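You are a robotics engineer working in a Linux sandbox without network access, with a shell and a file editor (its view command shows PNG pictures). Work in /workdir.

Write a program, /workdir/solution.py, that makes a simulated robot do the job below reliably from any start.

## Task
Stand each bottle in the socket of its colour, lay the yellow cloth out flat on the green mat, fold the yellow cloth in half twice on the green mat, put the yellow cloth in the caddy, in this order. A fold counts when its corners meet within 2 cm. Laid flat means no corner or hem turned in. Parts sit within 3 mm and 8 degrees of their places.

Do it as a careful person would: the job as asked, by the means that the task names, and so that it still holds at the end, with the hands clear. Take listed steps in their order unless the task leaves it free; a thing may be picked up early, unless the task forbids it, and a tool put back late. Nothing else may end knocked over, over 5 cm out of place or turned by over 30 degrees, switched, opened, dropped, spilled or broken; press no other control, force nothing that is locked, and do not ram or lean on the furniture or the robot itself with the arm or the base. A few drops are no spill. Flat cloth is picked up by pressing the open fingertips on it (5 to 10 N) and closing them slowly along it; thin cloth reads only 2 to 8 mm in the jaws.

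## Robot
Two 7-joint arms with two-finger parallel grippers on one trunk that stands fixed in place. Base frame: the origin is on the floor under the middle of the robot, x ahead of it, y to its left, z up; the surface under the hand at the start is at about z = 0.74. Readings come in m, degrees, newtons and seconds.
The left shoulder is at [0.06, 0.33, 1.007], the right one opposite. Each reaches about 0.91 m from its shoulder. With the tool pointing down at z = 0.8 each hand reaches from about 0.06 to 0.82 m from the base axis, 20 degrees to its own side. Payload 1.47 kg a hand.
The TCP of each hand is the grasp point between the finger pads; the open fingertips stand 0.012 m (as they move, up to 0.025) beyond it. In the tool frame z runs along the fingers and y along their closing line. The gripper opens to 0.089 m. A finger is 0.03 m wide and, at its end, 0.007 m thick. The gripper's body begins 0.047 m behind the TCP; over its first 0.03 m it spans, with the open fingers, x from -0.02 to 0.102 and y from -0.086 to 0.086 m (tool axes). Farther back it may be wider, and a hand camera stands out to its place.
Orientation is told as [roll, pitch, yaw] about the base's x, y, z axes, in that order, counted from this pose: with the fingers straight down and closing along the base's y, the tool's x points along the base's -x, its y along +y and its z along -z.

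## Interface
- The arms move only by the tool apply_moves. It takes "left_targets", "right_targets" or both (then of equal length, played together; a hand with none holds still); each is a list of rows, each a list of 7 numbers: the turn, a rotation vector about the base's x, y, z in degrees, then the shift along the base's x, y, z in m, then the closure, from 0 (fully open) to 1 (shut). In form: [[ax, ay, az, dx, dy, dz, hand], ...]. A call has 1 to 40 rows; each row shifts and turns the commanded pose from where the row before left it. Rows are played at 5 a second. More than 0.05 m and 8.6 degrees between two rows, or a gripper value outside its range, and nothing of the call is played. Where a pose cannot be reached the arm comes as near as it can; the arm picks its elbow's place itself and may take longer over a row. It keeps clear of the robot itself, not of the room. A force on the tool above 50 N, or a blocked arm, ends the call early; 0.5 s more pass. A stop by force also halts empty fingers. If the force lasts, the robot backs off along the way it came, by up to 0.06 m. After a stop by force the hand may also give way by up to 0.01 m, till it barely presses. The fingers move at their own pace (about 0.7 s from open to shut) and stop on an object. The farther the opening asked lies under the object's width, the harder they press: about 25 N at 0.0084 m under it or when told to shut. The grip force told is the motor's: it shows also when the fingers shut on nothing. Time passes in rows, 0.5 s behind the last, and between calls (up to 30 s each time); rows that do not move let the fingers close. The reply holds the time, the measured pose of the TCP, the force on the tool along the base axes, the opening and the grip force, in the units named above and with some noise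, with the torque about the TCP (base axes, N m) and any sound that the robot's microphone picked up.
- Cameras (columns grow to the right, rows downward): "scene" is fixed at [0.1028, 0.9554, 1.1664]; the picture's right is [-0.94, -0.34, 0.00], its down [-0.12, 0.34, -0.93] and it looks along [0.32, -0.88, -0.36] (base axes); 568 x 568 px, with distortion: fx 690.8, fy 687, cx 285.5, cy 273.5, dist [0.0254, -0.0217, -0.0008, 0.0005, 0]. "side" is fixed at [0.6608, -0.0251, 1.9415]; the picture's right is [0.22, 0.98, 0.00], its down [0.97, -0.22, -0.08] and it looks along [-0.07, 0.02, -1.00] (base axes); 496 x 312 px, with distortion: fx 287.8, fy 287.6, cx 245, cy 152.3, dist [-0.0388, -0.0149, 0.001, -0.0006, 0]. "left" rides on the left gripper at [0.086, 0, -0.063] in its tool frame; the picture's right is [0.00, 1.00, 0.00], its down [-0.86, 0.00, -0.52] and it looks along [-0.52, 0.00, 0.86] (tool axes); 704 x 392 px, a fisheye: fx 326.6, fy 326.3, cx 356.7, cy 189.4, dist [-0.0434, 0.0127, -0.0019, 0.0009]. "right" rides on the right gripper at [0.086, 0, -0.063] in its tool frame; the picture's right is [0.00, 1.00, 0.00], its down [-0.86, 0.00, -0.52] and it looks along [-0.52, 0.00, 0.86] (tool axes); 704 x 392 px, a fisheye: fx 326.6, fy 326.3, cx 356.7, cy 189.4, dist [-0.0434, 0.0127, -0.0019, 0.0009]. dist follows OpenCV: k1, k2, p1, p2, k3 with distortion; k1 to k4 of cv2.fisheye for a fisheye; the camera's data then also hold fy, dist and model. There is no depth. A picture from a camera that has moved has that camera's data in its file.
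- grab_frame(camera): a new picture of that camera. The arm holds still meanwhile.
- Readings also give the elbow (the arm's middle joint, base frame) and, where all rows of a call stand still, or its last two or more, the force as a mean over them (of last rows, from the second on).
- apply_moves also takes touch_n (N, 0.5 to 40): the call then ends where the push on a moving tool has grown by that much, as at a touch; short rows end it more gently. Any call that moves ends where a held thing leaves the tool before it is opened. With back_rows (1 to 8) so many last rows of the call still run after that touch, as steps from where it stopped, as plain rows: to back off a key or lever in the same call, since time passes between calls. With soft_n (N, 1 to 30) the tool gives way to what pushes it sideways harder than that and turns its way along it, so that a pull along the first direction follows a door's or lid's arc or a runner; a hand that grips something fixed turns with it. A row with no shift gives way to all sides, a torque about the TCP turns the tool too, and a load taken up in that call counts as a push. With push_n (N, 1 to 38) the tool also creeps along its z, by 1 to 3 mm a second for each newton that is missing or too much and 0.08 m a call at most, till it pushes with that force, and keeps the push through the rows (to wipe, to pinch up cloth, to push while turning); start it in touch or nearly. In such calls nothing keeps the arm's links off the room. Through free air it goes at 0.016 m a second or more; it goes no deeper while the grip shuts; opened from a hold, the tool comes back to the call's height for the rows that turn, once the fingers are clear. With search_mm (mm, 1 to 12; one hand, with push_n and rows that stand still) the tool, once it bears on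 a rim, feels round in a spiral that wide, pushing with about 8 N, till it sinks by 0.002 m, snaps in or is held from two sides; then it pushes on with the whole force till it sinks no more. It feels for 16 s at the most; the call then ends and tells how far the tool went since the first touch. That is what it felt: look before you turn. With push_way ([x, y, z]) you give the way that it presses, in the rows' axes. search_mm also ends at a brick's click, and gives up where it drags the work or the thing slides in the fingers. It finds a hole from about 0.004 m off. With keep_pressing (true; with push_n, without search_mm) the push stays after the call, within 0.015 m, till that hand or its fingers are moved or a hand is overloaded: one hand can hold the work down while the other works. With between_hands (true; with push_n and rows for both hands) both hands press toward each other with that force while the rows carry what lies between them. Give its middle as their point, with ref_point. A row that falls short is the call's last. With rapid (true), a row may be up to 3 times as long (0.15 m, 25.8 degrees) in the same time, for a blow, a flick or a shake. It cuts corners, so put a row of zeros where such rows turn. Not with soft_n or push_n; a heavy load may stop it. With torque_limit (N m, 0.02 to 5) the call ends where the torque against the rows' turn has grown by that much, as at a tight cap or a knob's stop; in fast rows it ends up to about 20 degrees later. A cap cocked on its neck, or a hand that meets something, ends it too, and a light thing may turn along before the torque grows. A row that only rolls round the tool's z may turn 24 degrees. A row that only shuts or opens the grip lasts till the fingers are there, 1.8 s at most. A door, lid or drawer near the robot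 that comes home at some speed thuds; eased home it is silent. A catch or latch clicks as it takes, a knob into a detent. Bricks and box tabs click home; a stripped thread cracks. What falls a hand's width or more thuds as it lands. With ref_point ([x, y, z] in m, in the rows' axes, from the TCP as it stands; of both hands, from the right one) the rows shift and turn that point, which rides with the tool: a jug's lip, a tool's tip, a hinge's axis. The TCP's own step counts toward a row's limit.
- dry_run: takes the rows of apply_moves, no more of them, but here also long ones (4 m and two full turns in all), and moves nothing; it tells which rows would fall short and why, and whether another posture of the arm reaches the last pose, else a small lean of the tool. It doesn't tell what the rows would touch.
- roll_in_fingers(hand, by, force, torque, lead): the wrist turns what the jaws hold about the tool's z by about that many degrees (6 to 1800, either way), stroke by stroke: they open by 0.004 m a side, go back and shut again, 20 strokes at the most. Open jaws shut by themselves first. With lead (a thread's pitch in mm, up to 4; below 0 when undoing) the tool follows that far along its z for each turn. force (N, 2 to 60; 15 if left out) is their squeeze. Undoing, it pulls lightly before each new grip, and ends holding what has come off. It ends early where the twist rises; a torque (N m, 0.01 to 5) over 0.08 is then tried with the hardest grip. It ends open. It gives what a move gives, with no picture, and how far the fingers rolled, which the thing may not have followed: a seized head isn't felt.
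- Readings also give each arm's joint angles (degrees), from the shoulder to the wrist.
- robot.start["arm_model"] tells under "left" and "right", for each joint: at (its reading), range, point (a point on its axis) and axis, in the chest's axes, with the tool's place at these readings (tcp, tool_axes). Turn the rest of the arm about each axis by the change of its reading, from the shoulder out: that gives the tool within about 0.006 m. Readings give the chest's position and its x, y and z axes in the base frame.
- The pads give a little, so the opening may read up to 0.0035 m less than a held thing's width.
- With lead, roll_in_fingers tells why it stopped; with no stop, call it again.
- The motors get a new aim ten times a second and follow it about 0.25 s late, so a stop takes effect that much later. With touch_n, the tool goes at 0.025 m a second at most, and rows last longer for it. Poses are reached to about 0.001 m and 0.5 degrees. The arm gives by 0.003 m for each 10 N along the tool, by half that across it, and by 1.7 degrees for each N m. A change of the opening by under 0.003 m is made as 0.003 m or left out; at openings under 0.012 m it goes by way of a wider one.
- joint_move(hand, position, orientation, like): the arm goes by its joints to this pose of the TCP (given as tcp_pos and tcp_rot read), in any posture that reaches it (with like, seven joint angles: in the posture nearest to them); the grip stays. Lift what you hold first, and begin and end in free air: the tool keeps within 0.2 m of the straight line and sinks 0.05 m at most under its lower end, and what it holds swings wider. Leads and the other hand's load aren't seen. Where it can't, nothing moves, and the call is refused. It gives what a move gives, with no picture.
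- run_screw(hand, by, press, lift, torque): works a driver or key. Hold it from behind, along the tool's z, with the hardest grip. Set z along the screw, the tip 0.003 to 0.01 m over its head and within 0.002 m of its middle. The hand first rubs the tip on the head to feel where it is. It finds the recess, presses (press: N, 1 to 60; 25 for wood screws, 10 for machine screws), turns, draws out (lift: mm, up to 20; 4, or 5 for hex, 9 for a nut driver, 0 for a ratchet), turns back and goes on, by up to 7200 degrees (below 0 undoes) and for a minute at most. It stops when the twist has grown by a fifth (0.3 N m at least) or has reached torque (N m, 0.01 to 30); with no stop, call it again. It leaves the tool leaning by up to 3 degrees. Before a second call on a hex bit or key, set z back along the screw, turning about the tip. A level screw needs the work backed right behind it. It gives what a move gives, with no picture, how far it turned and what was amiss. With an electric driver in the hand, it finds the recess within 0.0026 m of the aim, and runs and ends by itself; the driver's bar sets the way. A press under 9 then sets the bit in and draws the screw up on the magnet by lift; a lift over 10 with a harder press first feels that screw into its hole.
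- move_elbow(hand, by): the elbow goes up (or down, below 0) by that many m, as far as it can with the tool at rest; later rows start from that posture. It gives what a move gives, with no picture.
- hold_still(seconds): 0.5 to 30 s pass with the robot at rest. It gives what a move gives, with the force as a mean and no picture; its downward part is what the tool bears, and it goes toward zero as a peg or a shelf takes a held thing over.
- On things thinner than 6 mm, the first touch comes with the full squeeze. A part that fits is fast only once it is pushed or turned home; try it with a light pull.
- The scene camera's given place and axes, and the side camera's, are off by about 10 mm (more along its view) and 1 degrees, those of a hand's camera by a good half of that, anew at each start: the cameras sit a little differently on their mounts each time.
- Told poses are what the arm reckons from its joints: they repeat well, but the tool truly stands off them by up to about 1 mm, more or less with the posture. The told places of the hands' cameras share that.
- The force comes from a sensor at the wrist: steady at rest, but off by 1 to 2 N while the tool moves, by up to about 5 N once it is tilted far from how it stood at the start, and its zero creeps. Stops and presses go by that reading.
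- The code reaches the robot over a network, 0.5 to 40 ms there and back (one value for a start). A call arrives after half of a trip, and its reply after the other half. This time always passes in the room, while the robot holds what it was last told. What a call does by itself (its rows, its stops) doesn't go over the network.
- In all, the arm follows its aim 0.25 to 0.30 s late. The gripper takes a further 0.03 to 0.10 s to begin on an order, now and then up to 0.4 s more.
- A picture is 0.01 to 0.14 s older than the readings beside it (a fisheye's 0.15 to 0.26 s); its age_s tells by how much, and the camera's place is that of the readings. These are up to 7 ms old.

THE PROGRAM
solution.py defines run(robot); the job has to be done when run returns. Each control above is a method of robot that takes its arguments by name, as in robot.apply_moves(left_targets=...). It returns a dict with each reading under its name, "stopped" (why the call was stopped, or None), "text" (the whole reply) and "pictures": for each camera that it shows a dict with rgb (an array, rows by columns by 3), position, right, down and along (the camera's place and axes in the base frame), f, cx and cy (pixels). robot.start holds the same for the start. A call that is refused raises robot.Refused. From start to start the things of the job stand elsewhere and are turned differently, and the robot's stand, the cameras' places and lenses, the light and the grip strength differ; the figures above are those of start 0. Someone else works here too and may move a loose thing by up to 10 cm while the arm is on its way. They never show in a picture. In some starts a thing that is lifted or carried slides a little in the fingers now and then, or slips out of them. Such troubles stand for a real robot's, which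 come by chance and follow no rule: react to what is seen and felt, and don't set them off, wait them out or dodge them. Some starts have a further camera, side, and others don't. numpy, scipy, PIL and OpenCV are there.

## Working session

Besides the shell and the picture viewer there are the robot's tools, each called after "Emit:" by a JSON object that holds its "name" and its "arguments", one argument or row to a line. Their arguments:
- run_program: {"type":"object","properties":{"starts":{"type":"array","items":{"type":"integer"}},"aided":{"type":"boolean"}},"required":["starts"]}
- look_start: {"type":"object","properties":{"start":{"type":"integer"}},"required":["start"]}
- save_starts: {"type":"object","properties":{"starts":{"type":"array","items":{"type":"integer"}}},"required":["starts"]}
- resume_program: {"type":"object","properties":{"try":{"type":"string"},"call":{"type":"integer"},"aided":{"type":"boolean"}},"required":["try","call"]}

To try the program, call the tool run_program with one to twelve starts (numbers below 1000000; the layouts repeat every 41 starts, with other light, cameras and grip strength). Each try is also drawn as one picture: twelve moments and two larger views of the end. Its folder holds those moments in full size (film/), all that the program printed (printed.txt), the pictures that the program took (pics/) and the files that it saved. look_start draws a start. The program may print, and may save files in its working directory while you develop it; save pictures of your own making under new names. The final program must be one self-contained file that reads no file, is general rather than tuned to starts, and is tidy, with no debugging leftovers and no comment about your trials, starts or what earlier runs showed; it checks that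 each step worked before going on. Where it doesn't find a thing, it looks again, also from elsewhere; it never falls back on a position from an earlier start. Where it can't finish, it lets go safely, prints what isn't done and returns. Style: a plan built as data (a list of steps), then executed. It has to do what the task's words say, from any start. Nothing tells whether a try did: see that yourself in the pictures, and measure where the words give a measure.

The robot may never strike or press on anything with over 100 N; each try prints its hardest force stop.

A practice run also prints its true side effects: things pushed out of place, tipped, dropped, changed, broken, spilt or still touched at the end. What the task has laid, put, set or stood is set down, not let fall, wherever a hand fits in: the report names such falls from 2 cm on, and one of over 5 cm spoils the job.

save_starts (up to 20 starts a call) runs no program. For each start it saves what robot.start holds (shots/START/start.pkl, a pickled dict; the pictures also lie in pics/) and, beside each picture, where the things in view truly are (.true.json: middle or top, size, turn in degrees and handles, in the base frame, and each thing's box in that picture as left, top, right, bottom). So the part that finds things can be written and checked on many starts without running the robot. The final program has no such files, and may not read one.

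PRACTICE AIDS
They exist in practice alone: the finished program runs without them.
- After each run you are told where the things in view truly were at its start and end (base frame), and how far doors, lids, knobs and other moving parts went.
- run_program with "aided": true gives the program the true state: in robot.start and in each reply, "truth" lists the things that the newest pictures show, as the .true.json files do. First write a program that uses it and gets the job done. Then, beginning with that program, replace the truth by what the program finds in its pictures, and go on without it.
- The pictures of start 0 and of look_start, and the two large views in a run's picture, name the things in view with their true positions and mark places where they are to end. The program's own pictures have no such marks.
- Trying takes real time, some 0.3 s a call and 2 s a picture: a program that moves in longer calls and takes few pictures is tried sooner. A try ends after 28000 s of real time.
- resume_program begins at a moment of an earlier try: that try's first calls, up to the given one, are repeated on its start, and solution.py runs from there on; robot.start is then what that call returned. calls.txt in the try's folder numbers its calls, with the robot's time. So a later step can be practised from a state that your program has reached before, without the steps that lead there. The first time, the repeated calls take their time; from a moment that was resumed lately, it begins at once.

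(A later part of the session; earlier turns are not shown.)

View /workdir/dev/m1.png

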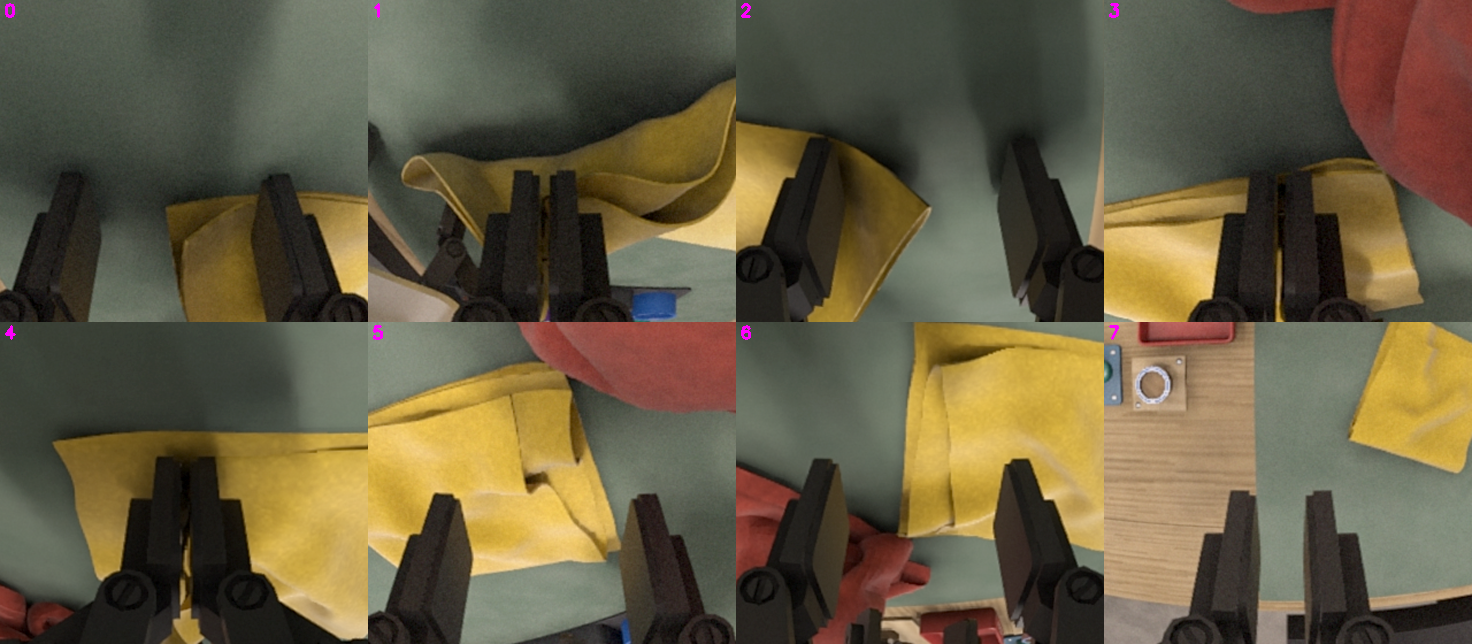

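```bash
cd /workdir/dev; wc -l src/*.py; cat mk.sh; cat src/10_core.py
```

```text
  482 src/10_core.py
  223 src/20_caddy.py
  156 src/25_cloth.py
  108 src/30_job.py
  151 src/40_bottles.py
   74 src/45_room.py
  259 src/50_spread.py
  205 src/60_fold.py
   85 src/70_plan.py
 1743 total
#!/bin/bash
# mk.sh [extra files]: build dev/sol.py from the parts; with extras also solution.py = parts + extras
cd /workdir; cat dev/src/*.py > dev/sol.py
if [ $# -gt 0 ]; then cat dev/sol.py dev/dbg.py "$@" > solution.py; fi
"""Stand the bottles in their sockets, spread the cloth, fold it twice and put it in the caddy."""
from collections import Counter
from contextlib import suppress
from dataclasses import dataclass, field, replace
from itertools import permutations
from typing import Callable

import cv2
import numpy as np
from scipy import ndimage
from scipy.optimize import least_squares
from scipy.spatial.transform import Rotation

TABLE = 0.74
UP = np.array([0.0, 0.0, 1.0])
HANDS = ("left", "right")
SIDE = {"left": 1, "right": -1}
OTHER = {"left": "right", "right": "left"}
SHOULDER = {"left": np.array([0.06, 0.33, 1.007]), "right": np.array([0.06, -0.33, 1.007])}
ELBOW_OUT = {"left": 0.6, "right": 0.40}    # how far to its side each elbow may swing
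ELBOW_LOW = 1.02                            # with the elbow that high the forearm clears the bottles
JOINT_MARGINS = (30, 6, 45, 6, 6, 6, 6)     # how far from its ends each joint is kept
HOVER = 0.145                               # fingertips that high clear every bottle
OPEN = 0.089
TIP = 0.025                                 # from the TCP to the tips of the shut fingers
FINGERS_DOWN = np.diag([-1.0, 1.0, -1.0])


class Trouble(Exception):
    """A step did not come out as it should."""


# ---------------------------------------------------------------- geometry

def vec(*values):
    return np.array(values, float)


def norm(v):
    return np.linalg.norm(v, axis=-1)


def unit(v):
    v = np.asarray(v, float)
    return v / np.maximum(norm(v), 1e-12)[..., None]


def heading(degrees):
    a = np.radians(degrees)
    return np.stack([np.cos(a), np.sin(a)], axis=-1)


def bearing(v):
    return float(np.degrees(np.arctan2(v[1], v[0])))


def across(v):
    """The level vector a quarter turn to the left of v."""
    return np.stack([-v[..., 1], v[..., 0]], axis=-1)


def turned(points, degrees):
    c, s = heading(degrees)
    return np.asarray(points, float) @ np.array([[c, s], [-s, c]])


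def at(xy, height=0.0):
    """Points that far above the table."""
    xy = np.asarray(xy, float)[..., :2]
    return np.concatenate([xy, np.zeros(xy.shape[:-1] + (1,)) + TABLE + height], axis=-1)


def wrap(degrees, middle=0.0):
    return (degrees - middle + 180.0) % 360.0 - 180.0 + middle


def to_segment(points, a, b):
    """Distances of points from the segment a-b."""
    t = np.clip((points - a) @ (b - a) / max((b - a) @ (b - a), 1e-12), 0, 1)
    return norm(points - a - t[..., None] * (b - a))


def tilt(lean):
    """The turn that points downward fingers toward this level way, by its length in degrees."""
    return Rotation.from_rotvec([lean[1], -lean[0], 0.0], degrees=True)


@dataclass
class Pose:
    """Place of the shut fingertips, turn about the vertical, the level way in which the
    fingers lean (its length in degrees) and the opening (None: as it is)."""
    tip: np.ndarray
    yaw: float
    lean: np.ndarray = field(default_factory=lambda: np.zeros(2))
    gap: float = None

    @classmethod
    def of(cls, tip, turn, near_yaw, gap=None):
        """The pose of a hand turned so from fingers down; its yaw is counted near the one given."""
        along = turn.apply(-UP)
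        lean = unit(along[:2]) * np.degrees(np.arccos(np.clip(-along[2], -1, 1)))
        return cls(tip, wrap(bearing((tilt(-lean) * turn).apply([1.0, 0.0, 0.0])), near_yaw), lean, gap)

    @property
    def turn(self):
        return tilt(self.lean) * Rotation.from_euler("z", self.yaw, degrees=True)

    @property
    def axes(self):
        return self.turn.as_matrix() @ FINGERS_DOWN

    @property
    def tcp(self):
        return self.tip - TIP * self.axes[:, 2]

    def shifted(self, by, **changes):
        return replace(self, tip=self.tip + by, **changes)

    def toward(self, other, t):
        return Pose(self.tip + t * (other.tip - self.tip), self.yaw + t * (other.yaw - self.yaw),
                    self.lean + t * (other.lean - self.lean), self.gap + t * (other.gap - self.gap))


def extension(hand, pose):
    """The distance from the shoulder to the wrist at this pose."""
    along = pose.axes[:, 2]
    flange = pose.tcp - 0.247 * along - SHOULDER[hand]
    way = unit(flange) - 0.2 * UP
    return norm(flange - 0.076 * unit(way - along * (way @ along)))


def slack(hand, pose):
    """How much farther the arm could stretch or fold at this pose."""
    length = extension(hand, pose)
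    return min(0.632 - length, length - 0.18)


def reachable(hand, pose):
    """The pose with as little lean, away from the shoulder or toward it, added as the arm needs."""
    outward = unit(pose.tip[:2] - SHOULDER[hand][:2]) * np.sign(extension(hand, pose) - 0.4)
    for extra in range(60):
        leaning = replace(pose, lean=pose.lean + extra * outward)
        if slack(hand, leaning) > 0:
            break
    return leaning


def gripper_boxes(gap):
    """Boxes that hold one half of the gripper, in the tool's axes."""
    half = (gap or 0.0) / 2
    return np.array([((-0.015, half, -0.030), (0.015, half + 0.011, TIP)),
                     ((-0.016, half, -0.047), (0.016, half + 0.030, -0.030)),
                     ((-0.020, 0.0, -0.130), (0.020, half + 0.048, -0.047)),
                     ((-0.038, 0.0, -0.300), (0.038, 0.055, -0.050)),
                     ((0.0, 0.0, -0.130), (0.105, 0.030, -0.047)),
                     ((-0.062, 0.0, -0.130), (0.0, 0.030, -0.083))])


def gripper_points(pose):
    """Points all over the gripper at this pose."""
    shares = np.moveaxis(np.mgrid[0:1:3j, 0:1:2j, 0:1:4j], 0, -1).reshape(-1, 1, 3)
    low, high = np.moveaxis(gripper_boxes(pose.gap), 1, 0)
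    points = (low + shares * (high - low)).reshape(-1, 3)
    return pose.tcp + np.vstack([points, points * (1, -1, 1)]) @ pose.axes.T


def clearance(pose, points):
    """The least distance between the gripper at this pose and these points."""
    q = (points - pose.tcp) @ pose.axes
    q[:, 1] = abs(q[:, 1])
    boxes = gripper_boxes(pose.gap)
    beyond = np.maximum(boxes[:, 0] - q[:, None], q[:, None] - boxes[:, 1])
    return float((norm(beyond.clip(0)) + beyond.max(axis=2).clip(None, 0)).min(initial=1.0))


def easy_yaw(hand, tip):
    """The yaw at which the last joint stands in the middle of its range."""
    return bearing(tip[:2] - SHOULDER[hand][:2]) + 180.0 * SIDE[hand]


def yaw_fits(hand, pose, margin=15.0):
    return abs(pose.yaw - easy_yaw(hand, pose.tip)) < 180.0 - margin


# ---------------------------------------------------------------- cameras

class View:
    """A picture with its camera. mount corrects the told camera: a turn and a shift in its axes."""

    def __init__(self, picture, mount):
        self.rgb = np.ascontiguousarray(picture["rgb"])
        u, _, vt = np.linalg.svd(np.array([picture[k] for k in ("right", "down", "along")], float).T)
        self.told_axes, self.told_place = u @ vt, np.array(picture["position"], float)
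        self.focus = vec(picture["f"], picture.get("fy", picture["f"]))
        self.centre = vec(picture["cx"], picture["cy"])
        self.dist = np.array(picture["dist"], float)
        self.mount = mount
        hsv = cv2.cvtColor(cv2.GaussianBlur(self.rgb, (0, 0), 0.7).astype(np.float32) / 255, cv2.COLOR_RGB2HSV)
        self.hue, self.sat, self.val = cv2.split(hsv)
        self.mat = (abs(self.hue - 118) < 52) & (self.sat > 0.08) & (self.sat < 0.36) & (self.val > 0.2)
        self.mat_rgb = np.median(self.rgb[self.mat], axis=0) if self.mat.sum() > 2000 else vec(105, 122, 102)
        self.mat_level = self.mat_rgb.max() / 255

    @property
    def axes(self):
        return self.told_axes @ Rotation.from_rotvec(self.mount[:3]).as_matrix()

    @property
    def place(self):
        return self.told_place + self.told_axes @ self.mount[3:]

    def project(self, points):
        q = (np.asarray(points, float) - self.place) @ self.axes
        r = np.hypot(q[..., 0], q[..., 1]) + 1e-12
        t = np.minimum(np.arctan2(r, q[..., 2]), 1.6)
        stretch = t * (1 + t * t * np.polyval(self.dist[::-1], t * t)) / r
        return q[..., :2] * stretch[..., None] * self.focus + self.centre

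    def rays(self, pixels):
        n = (np.asarray(pixels, float) - self.centre) / self.focus
        t = seen = np.maximum(norm(n), 1e-9)
        for _ in range(6):
            t = seen / (1 + t * t * np.polyval(self.dist[::-1], t * t))
        q = np.concatenate([n * (np.sin(t) / seen)[..., None], np.cos(t)[..., None]], axis=-1)
        return q @ self.axes.T

    def hit(self, pixels, height=0.0):
        rays = self.rays(pixels)
        return self.place + rays * ((TABLE + height - self.place[2]) / rays[..., 2])[..., None]

    def inside(self, pixels):
        rows, columns = self.hue.shape
        return ((pixels > 2) & (pixels < (columns - 3, rows - 3))).all(axis=-1) & (norm(pixels - self.centre) < 340)

    def clear(self, pixels):
        """Which pixels lie inside and are not hidden by the hand's own, nearly shut fingers."""
        below = pixels[..., 1] - self.centre[1] - 20
        wedge = (below > 0) & (abs(pixels[..., 0] - self.centre[0]) < 70 + 0.5 * below + 2 * (below - 110).clip(0))
        return self.inside(pixels) & ~wedge

    def tones(self):
        """How much more red and how much less blue than the mat each pixel is."""
        tone = np.log((cv2.GaussianBlur(self.rgb.astype(np.float32), (0, 0), 0.7) + 4) / (self.mat_rgb + 4))
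        return tone[..., 0] - tone[..., 1], tone[..., 1] - tone[..., 2]

    def colour(self, hue):
        """How much each pixel is of that strong hue (None: white), from 0 to 1."""
        if hue is None:
            bright = np.clip((self.val * (1 - self.sat) / self.mat_level - 0.85) / 0.25, 0, 1)
            return bright * np.clip((0.36 - self.sat) / 0.08, 0, 1) * ~self.mat
        width = 7 if 15 < hue < 60 else 15
        near = np.clip((width + 4 - abs(wrap(self.hue - hue))) / 4, 0, 1)
        return near * np.clip((self.sat - (0.58 if 15 < hue < 60 else 0.38)) / 0.08, 0, 1) * (self.val > 0.1)


def sample(image, pixels):
    """The image at these pixels (any shape of at least two axes); 0 outside."""
    if not pixels.size:
        return np.zeros(pixels.shape[:-1] + image.shape[2:])
    grid = pixels.reshape(-1, pixels.shape[-2], 2).astype(np.float32)
    out = cv2.remap(image.astype(np.float32), grid[..., 0], grid[..., 1], cv2.INTER_LINEAR)
    return out.reshape(pixels.shape[:-1] + image.shape[2:])


class Grid:
    """A level raster over the table: rows along x, columns along y."""

    def __init__(self, low, high, cell):
        self.low, self.cell = np.asarray(low, float), cell
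        self.shape = tuple(int(n) for n in np.round((np.asarray(high) - self.low) / cell))
        self.xy = self.low + cell * np.moveaxis(np.indices(self.shape), 0, -1)

    def index(self, xy):
        return (np.asarray(xy)[..., :2] - self.low) / self.cell

    def read(self, image, xy, outside=0.0):
        index = np.moveaxis(self.index(xy), -1, 0)
        values = ndimage.map_coordinates(image.astype(float), index.reshape(2, -1), order=1, cval=outside)
        return values.reshape(index.shape[1:])

    def ring_mean(self, image, inner, outer):
        n = int(outer / self.cell) + 1
        r = self.cell * np.hypot(*np.mgrid[-n:n + 1, -n:n + 1])
        kernel = ((r >= inner) & (r <= outer)).astype(np.float32)
        return cv2.filter2D(image.astype(np.float32), -1, kernel / kernel.sum())

    def peak(self, image):
        index = np.unravel_index(np.argmax(image), self.shape)
        return self.xy[index].copy(), float(image[index])


# ---------------------------------------------------------------- arms

class Chain:
    """An arm's joints, to foresee which postures a way of the hand leads through."""

    def __init__(self, hand, model, chest):
        self.hand = hand
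        self.zero, self.range = np.array(model["at"]), np.array(model["range"])
        self.points, self.lines = np.array(model["point"]) + chest, unit(model["axis"])
        self.tcp, self.axes = np.array(model["tcp"]) + chest, np.array(model["tool_axes"]).T

    def solve(self, angles):
        """The TCP, the tool's axes, the Jacobian, and the places of the elbow and of its housing."""
        turn, shift, points, lines = np.eye(3), np.zeros(3), [], []
        for point, line, angle in zip(self.points, self.lines, np.radians(angles - self.zero)):
            points.append(turn @ point + shift)
            lines.append(turn @ line)
            turn = turn @ cv2.Rodrigues(line * angle)[0]
            shift = points[-1] - turn @ point
        tcp = turn @ self.tcp + shift
        jacobian = np.hstack([np.cross(lines, tcp - np.array(points)), lines]).T
        return tcp, turn @ self.axes, jacobian, np.array([points[3], points[3] - 0.095 * lines[3]])

    def track(self, angles, tcp, axes):
        for _ in range(2):
            here, turn, jacobian, _ = self.solve(angles)
            miss = np.append(tcp - here, cv2.Rodrigues(axes @ turn.T)[0])
            angles = angles + np.degrees(jacobian.T @ np.linalg.solve(jacobian @ jacobian.T + 1e-5 * np.eye(6), miss))
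        return angles

    def swivels(self, start):
        """Other postures for the same pose of the tool, that the joints reach with the tool straying and sinking little."""
        tcp, axes = self.solve(start)[:2]
        mirrored = self.track(wrap(start * vec(1, -1, 1, 1, 1, 1, 1) + vec(180, 0, 180, 0, 0, 0, 0)), tcp, axes)
        ends = [(angles, sign * np.linalg.svd(self.solve(angles)[2])[2][-1]) for angles in (start, mirrored) for sign in (1, -1)]
        for _ in range(24):
            for k, (angles, way) in enumerate(ends):
                free = np.linalg.svd(self.solve(angles)[2])[2][-1]
                way = free * np.sign(free @ way)
                ends[k] = angles, _ = self.track(angles + 12 * way, tcp, axes), way
                strays = np.array([self.solve(start + t * (angles - start))[0] - tcp for t in (0.25, 0.5, 0.75)])
                if norm(strays).max() < 0.09 and -strays[:, 2].min() < max(tcp[2] - TIP - TABLE - HOVER, 0.008):
                    yield angles

    def strains(self, angles, path):
        """For each pose: above 0 where a joint comes to its end, or the elbow too far in, out or down."""
        side = SIDE[self.hand]
        for pose in path:
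            angles = self.track(angles, pose.tcp, pose.axes)
            beyond = (np.maximum(angles - self.range[:, 1], self.range[:, 0] - angles) + JOINT_MARGINS).max()
            elbow = self.solve(angles)[3]
            inward = min(0.17, 0.2 + 0.4 * side * pose.tcp[1]) - side * elbow[0, 1]
            outward = (side * elbow[:, 1]).max() - ELBOW_OUT[self.hand]
            yield max(outward, 0.3 * inward, ELBOW_LOW - elbow[:, 2].min(), 0.001 * beyond)

    def rate(self, angles, path):
        """For how many poses of the path the arm stays unstrained, and how much it has to spare just after them."""
        worst = np.maximum.accumulate(list(self.strains(angles, path)))
        return int((worst <= 0).sum()), -worst[min((worst <= 0).sum() + 2, len(path) - 1)]

    def best_posture(self, angles, path):
        """The posture from which the arm gets farthest along the path unstrained (None: this one)."""
        best, rating = None, self.rate(angles, path)
        if rating[0] < len(path):
            rating = (rating[0], rating[1] + 0.005)
            for other in self.swivels(angles):
                rating, best = max((rating, best), (self.rate(other, path), other), key=lambda option: option[0])
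                if rating > (len(path), 0.015):
                    break
        return best


def between(start, goal, count):
    goal = replace(goal, gap=start.gap) if goal.gap is None else goal
    return [start.toward(goal, k / count) for k in range(1, count + 1)]


def rows_needed(start, goal, step, turn):
    swing = np.hypot(goal.yaw - start.yaw, norm(goal.lean - start.lean))
    return max(1, int(np.ceil(max(norm(goal.tip - start.tip) / step, swing / turn))))


class Arms:
    """Moves the hands through poses and takes their pictures."""

    def __init__(self, robot):
        self.robot, self.reply = robot, robot.start
        self.asked_gap = {h: 0.0 if self.reply[h + "_finger_force"] > 2 else min(self.gap(h), OPEN) for h in HANDS}
        self.mount = {h: np.zeros(6) for h in HANDS}
        self.chain = {h: Chain(h, robot.start["arm_model"][h], robot.start["chest position"]) for h in HANDS}

    def angles(self, hand):
        return np.array(self.reply[hand + "_joint angles"])

    def gap(self, hand):
        return self.reply[hand + "_finger_gap"]

    def holds(self, hand):
        return self.asked_gap[hand] == 0 and self.gap(hand) > 0.0005

    def pose(self, hand):
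        turn = Rotation.from_euler("xyz", self.reply[hand + "_tcp_rot"], degrees=True)
        tip = np.array(self.reply[hand + "_tcp_pos"]) + TIP * turn.apply(-UP)
        return Pose.of(tip, turn, easy_yaw(hand, tip) + SIDE[hand] * self.angles(hand)[6], self.asked_gap[hand])

    @property
    def touched(self):
        return "as was asked" in self.reply["text"]

    @property
    def lost(self):
        return "left the tool" in self.reply["text"]

    def play(self, rows, **options):
        """Plays rows (turn, shift, opening) for each hand, until they end or are stopped."""
        count = len(next(iter(rows.values())))
        for first in range(0, count, 40):
            part = {h: r[first:first + 40] for h, r in rows.items()}
            targets = {h + "_targets": [[*map(float, row[:6]), float(np.clip(1 - row[6] / OPEN, 0, 1))] for row in r]
                       for h, r in part.items()}
            self.reply = self.robot.apply_moves(**targets, **options)
            self.asked_gap.update({h: r[-1][6] for h, r in part.items()})
            if self.reply["stopped"]:
                if not (self.touched or self.lost or "search_mm" in options):
                    raise Trouble(self.reply["stopped"])
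                return
            if "would meet" in self.reply["text"] or "out of reach" in self.reply["text"]:
                raise Trouble("an arm fell short of its way")

    def paths(self, ways, step, turn):
        """The poses, row by row and all hands in step, from where the hands are through their ways."""
        ways = {h: w if isinstance(w, list) else [w] for h, w in ways.items()}
        paths = {h: [self.pose(h)] for h in ways}
        for goals in zip(*ways.values()):
            count = max(rows_needed(paths[h][-1], goal, step, turn) for h, goal in zip(ways, goals))
            for h, goal in zip(ways, goals):
                paths[h] += between(paths[h][-1], goal, count)
        return paths

    def follow(self, paths, rest=0, **options):
        rows = {h: [[*Rotation.from_matrix(b.axes @ a.axes.T).as_rotvec(degrees=True), *(b.tcp - a.tcp), b.gap]
                    for a, b in zip(path, path[1:])] for h, path in paths.items()}
        self.play({h: r + [[0] * 6 + [r[-1][6]]] * rest for h, r in rows.items()}, **options)

    def go(self, ways, step=0.04, turn=7.5, **options):
        """Takes each hand through its poses, and rests for so many rows."""
        self.follow(self.paths(ways, step, turn), **options)

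    def meets(self, hand, pose, force, step=0.005):
        """Goes to the pose, feeling for things in the way. A touch counts when a second try confirms it."""
        for _ in range(2):
            self.go({hand: pose}, step=step, touch_n=force)
            if not self.touched:
                return False
        return True

    def tuck(self, hand, way):
        """In free air: swings the elbow to where it stays tucked in along that way. Tells for how many rows it does."""
        chain, path = self.chain[hand], self.paths({hand: way}, 0.05, 12)[hand][1:]
        posture = chain.best_posture(self.angles(hand), path)
        if posture is not None:
            with suppress(self.robot.Refused):
                self.reply = self.robot.joint_move(hand=hand, position=self.reply[hand + "_tcp_pos"],
                                                   orientation=self.reply[hand + "_tcp_rot"], like=posture.tolist())
        return chain.rate(self.angles(hand), path)[0]

    def travel(self, ways, rest=0):
        """go, for empty hands in free air: in as many legs as it takes to keep the elbows tucked in."""
        paths = self.paths(ways, 0.04, 7.5)
        while len(next(iter(paths.values()))) > 1:
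            count = max(min(self.tuck(hand, path[1:]) for hand, path in paths.items()), 3)
            last = count + 1 >= len(next(iter(paths.values())))
            self.follow({h: path[:count + 1] for h, path in paths.items()}, rest=rest * last)
            paths = {h: path[count:] for h, path in paths.items()}

    def set_gap(self, hands, gap, rest=0):
        self.play({h: [[0] * 6 + [gap]] * (1 + rest) for h in hands})

    def look(self, hand):
        return View(self.robot.grab_frame(camera=hand)["pictures"][hand], self.mount[hand])

    def viewpoint(self, hand, xy, height, yaw, lean=22.0, gap=OPEN):
        """A pose, the fingers that high, from which the hand's camera looks at xy."""
        pose = Pose(at(xy, height), yaw, -lean * heading(yaw), gap)
        for _ in range(3):
            leaning = reachable(hand, pose)
            camera = leaning.tcp + leaning.axes @ vec(0.086, 0, -0.063)
            along = leaning.axes @ vec(-0.45, 0, 0.89)
            miss = np.asarray(xy) - (camera + along * (TABLE - camera[2]) / along[2])[:2]
            pose = pose.shifted(np.append(0.7 * miss, 0))
        return reachable(hand, pose)
```

```bash
cd /workdir/dev; cat src/60_fold.py src/70_plan.py
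```

```text
# ---------------------------------------------------------------- folding the cloth

# The ways of the fingertips that pull two hanging halves over the front edge onto the mat: x from it, height, lean.
FIRST_LAY = ((-0.05, 0.16, 0), (-0.05, 0.06, 0), (0.01, 0.04, 20), (0.07, 0.025, 35), (0.195, 0.016, 40))
FLAPS = (0.034, 0.037, 0.031)               # how much of the strip's end stands up between the fingers, try by try
FOLD_PINCH = 0.05                           # the opening that rucks up the folded edge
INSET = 0.018                               # from the strip's sides to the fingers' middles
SKEW = {"left": 22.0, "right": 0.0}         # the pads lie along the crease that forms as the end is peeled up
STRIP_AXIS = -18.0                          # so turned, the strip's corners are within both hands' reach


def midline(cloth):
    """The middles of the right and the left side of the cloth's box."""
    box = cloth.box()
    middles = (box + np.roll(box, 1, axis=0)) / 2
    right = np.argmin(middles[:, 1])
    return middles[right], middles[right - 2]


def leave_fold(job, hands, gap, back):
    """Opens with the lower finger staying where it is, and draws the fingers out from the fold."""
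    arms, ways = job.arms, {}
    job.folded = True
    for hand in hands:
        pose = arms.pose(hand)
        rising = pose.axes[:, 1] * np.sign(pose.axes[2, 1])
        ways[hand] = pose.shifted(rising * gap / 2, gap=gap)
    arms.play({h: [[0, 0, 0, *(p.tip - arms.pose(h).tip) / 2, gap]] * 2 for h, p in ways.items()})
    arms.go({h: [reachable(h, p.shifted(vec(*-back * unit(p.lean), rise))) for rise in (0.005, 0.08)]
             for h, p in ways.items()}, step=0.03)


def fold_first(job):
    """Lifts the cloth by both ends of its midline and pulls the two halves onto the mat together."""
    arms, near, points = job.arms, job.mat[0][0], obstacles(job)
    right, left = midline(job.cloth)
    way = unit(left - right)
    pinch(job, {"left": pinch_pose("left", left - 0.025 * way, bearing(way), 0.05, points),
                "right": pinch_pose("right", right + 0.025 * way, bearing(way) - 180, 0.05, points)})
    span = norm(arms.pose("left").tip[:2] - arms.pose("right").tip[:2]) - 0.002
    yaws = {h: 90.0 * SIDE[h] for h in HANDS}
    carry(job, [between_hands(yaws, *(left + right) / 2, span, 0.16)], step=0.025)
    job.aim = vec(near + 0.12, lane(job))
    carry(job, [between_hands(yaws, near + x, lane(job), span, height, lean=lean) for x, height, lean in FIRST_LAY], step=0.025)
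    leave_fold(job, HANDS, 0.024, 0.035)


def strip_place(job):
    return vec(max(job.mat[0][0] + 0.19, 0.46), job.mat[1][1] - 0.165)


def strip_turn(job):
    """How far the strip has to turn clockwise."""
    box = job.cloth.box()
    return (bearing(max(box - np.roll(box, 1, axis=0), key=norm)) - STRIP_AXIS + 45) % 180 - 45


def turn_strip(job):
    """Presses the open hand on the folded strip and turns it lengthwise, with its open side to the left."""
    middle, swing, job.aim = job.cloth.box().mean(axis=0), 1.3 * strip_turn(job), strip_place(job)
    start = Pose(at(middle), 180 + swing / 2, gap=OPEN)
    end = Pose(at(job.aim + 0.007 * unit(job.aim - middle)), 180 - swing / 2, gap=OPEN)
    job.rest("right")
    press(job, {"left": start}, 4, [{"left": end}])
    job.arms.follow({"left": [start, *between(start, end, rows_needed(start, end, 0.006, 4.5))]}, push_n=4, push_way=[0, 0, -1])


def lies_lengthwise(job):
    return folded_once(job) and abs(strip_turn(job)) < 7 and norm(job.cloth.box().mean(axis=0) - strip_place(job)) < 0.014


class Strip:
    """The once folded cloth, and the hands' poses along its two sides."""

    def __init__(self, cloth):
        box = cloth.box()
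        near_left, near_right, far_right, far_left = np.roll(box, -np.argmax(box @ (-1, 1)), axis=0)
        self.near, self.far = {"left": near_left, "right": near_right}, {"left": far_left, "right": far_right}
        self.way = unit(far_left + far_right - near_left - near_right)
        self.side = across(self.way)

    def length(self, hand):
        return norm(self.far[hand] - self.near[hand])

    def pose(self, hand, along, height=0.0, inward=0.0, roll=6.0, skew=1.0):
        """The shut hand that far along its side, leaning inward by roll, its pads turned by that share of their skew."""
        toward_middle = -SIDE[hand] * self.side
        xy = self.near[hand] + along * unit(self.far[hand] - self.near[hand]) + (INSET + inward) * toward_middle
        yaw = bearing(self.way) + SIDE[hand] * (270 + skew * SKEW[hand])
        return reachable(hand, Pose(at(xy, height), yaw, roll * toward_middle, 0.0))

    def gathering(self, hand, along, gap, pitch, **changes):
        """The hand's way from that opening to shut, with its far finger staying that far along its side."""
        shut = self.pose(hand, along, **changes)
        onward = heading(shut.yaw - 270 * SIDE[hand])
        return [shut.shifted(np.append(-g / 2 * onward, 0), gap=g, lean=shut.lean + pitch * onward) for g in closing(gap)]


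def closing(gap):
    return (*np.arange(gap, 0.011, -0.004), 0.0)


def close_on_flap(job, hand, path):
    job.arms.follow({hand: path}, push_n=7, push_way=[0, 0, -1])
    if not job.arms.holds(hand):
        raise Trouble("the fingers missed the strip's end")


def grip_strip(job, strip, flap):
    """Takes both near corners by their faces: one hand pins a corner, the other peels the end up, and the first one shuts."""
    arms, pushing = job.arms, dict(push_n=7.5, push_way=[0, 0, -1])
    pins = {hand: strip.gathering(hand, flap, flap + 0.016, 1.6) for hand in HANDS}
    ruck = strip.gathering("right", FOLD_PINCH + 0.004, FOLD_PINCH, 0.0, height=0.0035, inward=0.004, roll=14)
    press(job, {"left": pins["left"][0], "right": ruck[0]}, 7.5, fold_stations(strip, flap))
    arms.follow({"right": ruck}, **pushing)
    peel = [{"right": strip.pose("right", flap + ahead, height, inward, 18)}
            for ahead, height, inward in ((0.02, 0.03, 0.006), (0.045, 0.06, 0.028))]
    carry(job, peel, step=0.012, rest=1)
    close_on_flap(job, "left", pins["left"])
    carry(job, [peel[0], {"right": ruck[-1].shifted(0.003 * UP)}], step=0.012)
    arms.follow({"right": ruck[::-1]}, **pushing)
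    arms.go({"right": [ruck[0].shifted(0.02 * UP), pins["right"][0].shifted(0.02 * UP)]})
    touch_down(job, {"right": pins["right"][0]}, 7.5)
    carry(job, [{"left": strip.pose("left", flap + ahead, height, inward, 300 * height)}
                for ahead, height, inward in ((0.0, 0.03, 0.005), (0.035, 0.055, 0.028))], step=0.012, rest=2)
    left_lying = yellow_share(arms.look("left"), strip.near["left"] + 0.01 * (strip.way - strip.side), 0.012)
    close_on_flap(job, "right", pins["right"])
    return left_lying


def fold_stations(strip, flap):
    """The hands' way over the strip's middle to its far end."""
    stations = []
    for angle in (140, 115, 90, 60, 35, 15, 0):
        swing = heading(angle) * (0.48 + 0.5 / abs(heading(angle)).sum() if angle else 1)
        stations.append({h: strip.pose(h, strip.length(h) / 2 + swing[0] * (strip.length(h) / 2 - flap),
                                       0.007 + swing[1] * (strip.length(h) / 2 - flap), skew=-swing[0]) for h in HANDS})
    return stations


def fold_second(job):
    """Takes the strip by its near corners and lays them on the far ones."""
    arms, strip, flap = job.arms, Strip(job.cloth), FLAPS[job.pinches % len(FLAPS)]
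    job.pinches += 1
    print("#  lying", grip_strip(job, strip, flap))
    job.aim = (strip.far["left"] + strip.far["right"]) / 2 - CLOTH / 4 * strip.way
    carry(job, fold_stations(strip, flap), step=0.015)
    gap = flap + 0.014
    arms.play({h: [[0, 0, 0, *(gap / 8 * heading(arms.pose(h).yaw - 270 * SIDE[h])), 0.001, gap]] * 4 for h in HANDS})
    arms.go({h: reachable(h, arms.pose(h).shifted(0.06 * UP)) for h in HANDS}, step=0.015)


def folded_once(job):
    return on_mat(job) and job.cloth.fits(CLOTH / 2, CLOTH, 0.012, np.array([0.012, 0.012, 0.018, 0.018]), 0.012)


def folded_twice(job):
    return on_mat(job) and job.cloth.fits(CLOTH / 2, CLOTH / 2, 0.012, 0.016, 0.014)


# ---------------------------------------------------------------- into the caddy

# The way that lays the hanging cloth along the tray's diagonal: how far from its middle to the free corner, height, lean.
TRAY_LAY = ((-0.115, 0.26, 0), (-0.115, 0.19, 0), (-0.075, 0.16, 5), (0.015, 0.07, 20), (0.082, 0.022, 25))
BITE = 0.05                                 # the opening that gathers the corners


def pinch_layers(job, paths, thinnest, thickest, onward):
    """Closes the hands along the cloth. Smooths the ruck out again unless the left hand's is as thick as all layers."""
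    arms, pushing = job.arms, dict(push_n=7.5, push_way=[0, 0, -1])
    press(job, {h: path[0] for h, path in paths.items()}, 7.5, onward)
    arms.follow(paths, **pushing)
    if not (thinnest < arms.gap("left") < thickest and all(arms.holds(h) for h in paths)):
        arms.follow({h: path[::-1] + [replace(path[0], gap=path[0].gap + 0.004 * k) for k in range(1, 5)]
                     for h, path in paths.items()}, **pushing)
        raise Trouble("the fingers did not get all layers")


def stow(job):
    """Takes the cloth by its four corners, and lays it down in the tray from the bottles toward the free corner."""
    job.look_at_caddy("left")
    box, way = job.cloth.box(), turned(unit(sum(FREE_WALLS)), job.caddy[2])
    k = np.argmax(box @ (-1, 1))
    out = unit(box[k] - box[k - 2])
    inner = box[k] + out * (((job.cloth.outline - box[k]) @ out).max() + 0.007 - BITE)
    path = [Pose(at(inner + gap / 2 * out, 0.0035), bearing(out) % 360 + 90, -out * min(0.4 / max(gap, 0.001), 20), gap)
            for gap in closing(BITE)]
    yaw = min(wrap(bearing(way) + vec(90, 270), 180), key=lambda yaw: abs(yaw - 180))
    entry, *stations = [{"left": Pose(at(job.caddy[:2] + along * way, height), yaw, -lean * way)}
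                        for along, height, lean in ((0.06, 0.27, 0), *TRAY_LAY)]
    lifted = [{"left": Pose(at(inner - back * out, height), path[0].yaw)} for back, height in ((0.01, 0.05), (0.11, 0.2), (0.13, 0.27))]
    job.rest("right")
    pinch_layers(job, {"left": path}, 0.0028, 0.02, [*lifted, entry, *stations])
    carry(job, [*lifted, entry], step=0.02)
    job.aim = job.caddy[:2]
    carry(job, stations[:1], step=0.02, rest=6)
    carry(job, stations[1:], step=0.02)
    leave_fold(job, ["left"], 0.028, 0.03)


def stowed(job):
    inside = abs(turned(job.cloth.outline - job.caddy[:2], -job.caddy[2])) < TRAY + 0.004
    return inside.all() and job.cloth.fits(CLOTH / 2, CLOTH / 2, 0.014, 0.018, 0.018)


# ---------------------------------------------------------------- the plan

@dataclass(frozen=True)
class Step:
    name: str
    do: Callable                            # one try at it
    done: Callable                          # whether it has worked, by what was last seen
    tries: int


PLAN = (
    Step("stand each bottle in its socket", stand_bottle, bottles_stand, 20),
    Step("make room for the cloth", make_room, has_room, 5),
    Step("lay the cloth out flat", flatten, lies_flat, 20),
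    Step("pull the cloth square", pull_square, lies_square, 10),
    Step("fold the cloth in half", fold_first, folded_once, 6),
    Step("turn the folded strip", turn_strip, lies_lengthwise, 10),
    Step("fold the cloth in half again", fold_second, folded_twice, 6),
    Step("put the caddy back in its place", put_caddy_back, caddy_is_back, 5),
    Step("put the cloth in the caddy", stow, stowed, 4),
)


def let_go_safely(job, failures):
    """Sets down what the hands hold and takes them up."""
    arms = job.arms
    last = next((h for h in HANDS if arms.holds(h)), "left")
    for hand in (OTHER[last], last):
        pose = arms.pose(hand)
        with suppress(*failures):
            if hand == last and arms.holds(hand):
                if arms.gap(hand) > 0.018:
                    arms.go({hand: replace(pose, tip=at(pose.tip, RIM))}, step=0.005, touch_n=4)
                elif pose.tip[2] > TABLE + 0.04:
                    job.rest(OTHER[hand])
                    drape(job, hand)
        with suppress(*failures):
            if arms.asked_gap[hand] == 0:
                arms.set_gap([hand], min(arms.gap(hand) + 0.02, OPEN), rest=1)
            job.rise(hand)


def look_over(job, failures):
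    """Looks for what is not known, and at the cloth once the bottles stand. Tells whether all was found."""
    for _ in range(4):
        try:
            if len(job.bottles) < len(BOTTLES):
                survey(job)
            if bottles_stand(job):
                job.look_at_cloth()
            return True
        except failures as trouble:
            print(f"Looking again: {trouble}")
            let_go_safely(job, failures)
    return False


def next_step(job, index):
    """Goes on past the steps that have worked, or back to one whose result is gone."""
    if not bottles_stand(job):
        return 0
    while index < len(PLAN) and PLAN[index].done(job):
        index += 1
    while 0 < index < len(PLAN) and not PLAN[index - 1].done(job):
        index -= 1
    return index


def run(robot):
    job, failures = Job(robot), (Trouble, robot.Refused)
    index, tries = 0, Counter()
    while look_over(job, failures):
        index = next_step(job, index)
        if index == len(PLAN) or tries[index] == PLAN[index].tries:
            break
        tries[index] += 1
        try:
            PLAN[index].do(job)
        except failures as trouble:
            print(f"Trouble at '{PLAN[index].name}': {trouble}")
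            let_go_safely(job, failures)
    for step in PLAN[index:]:
        print(f"Not done: {step.name}")
```

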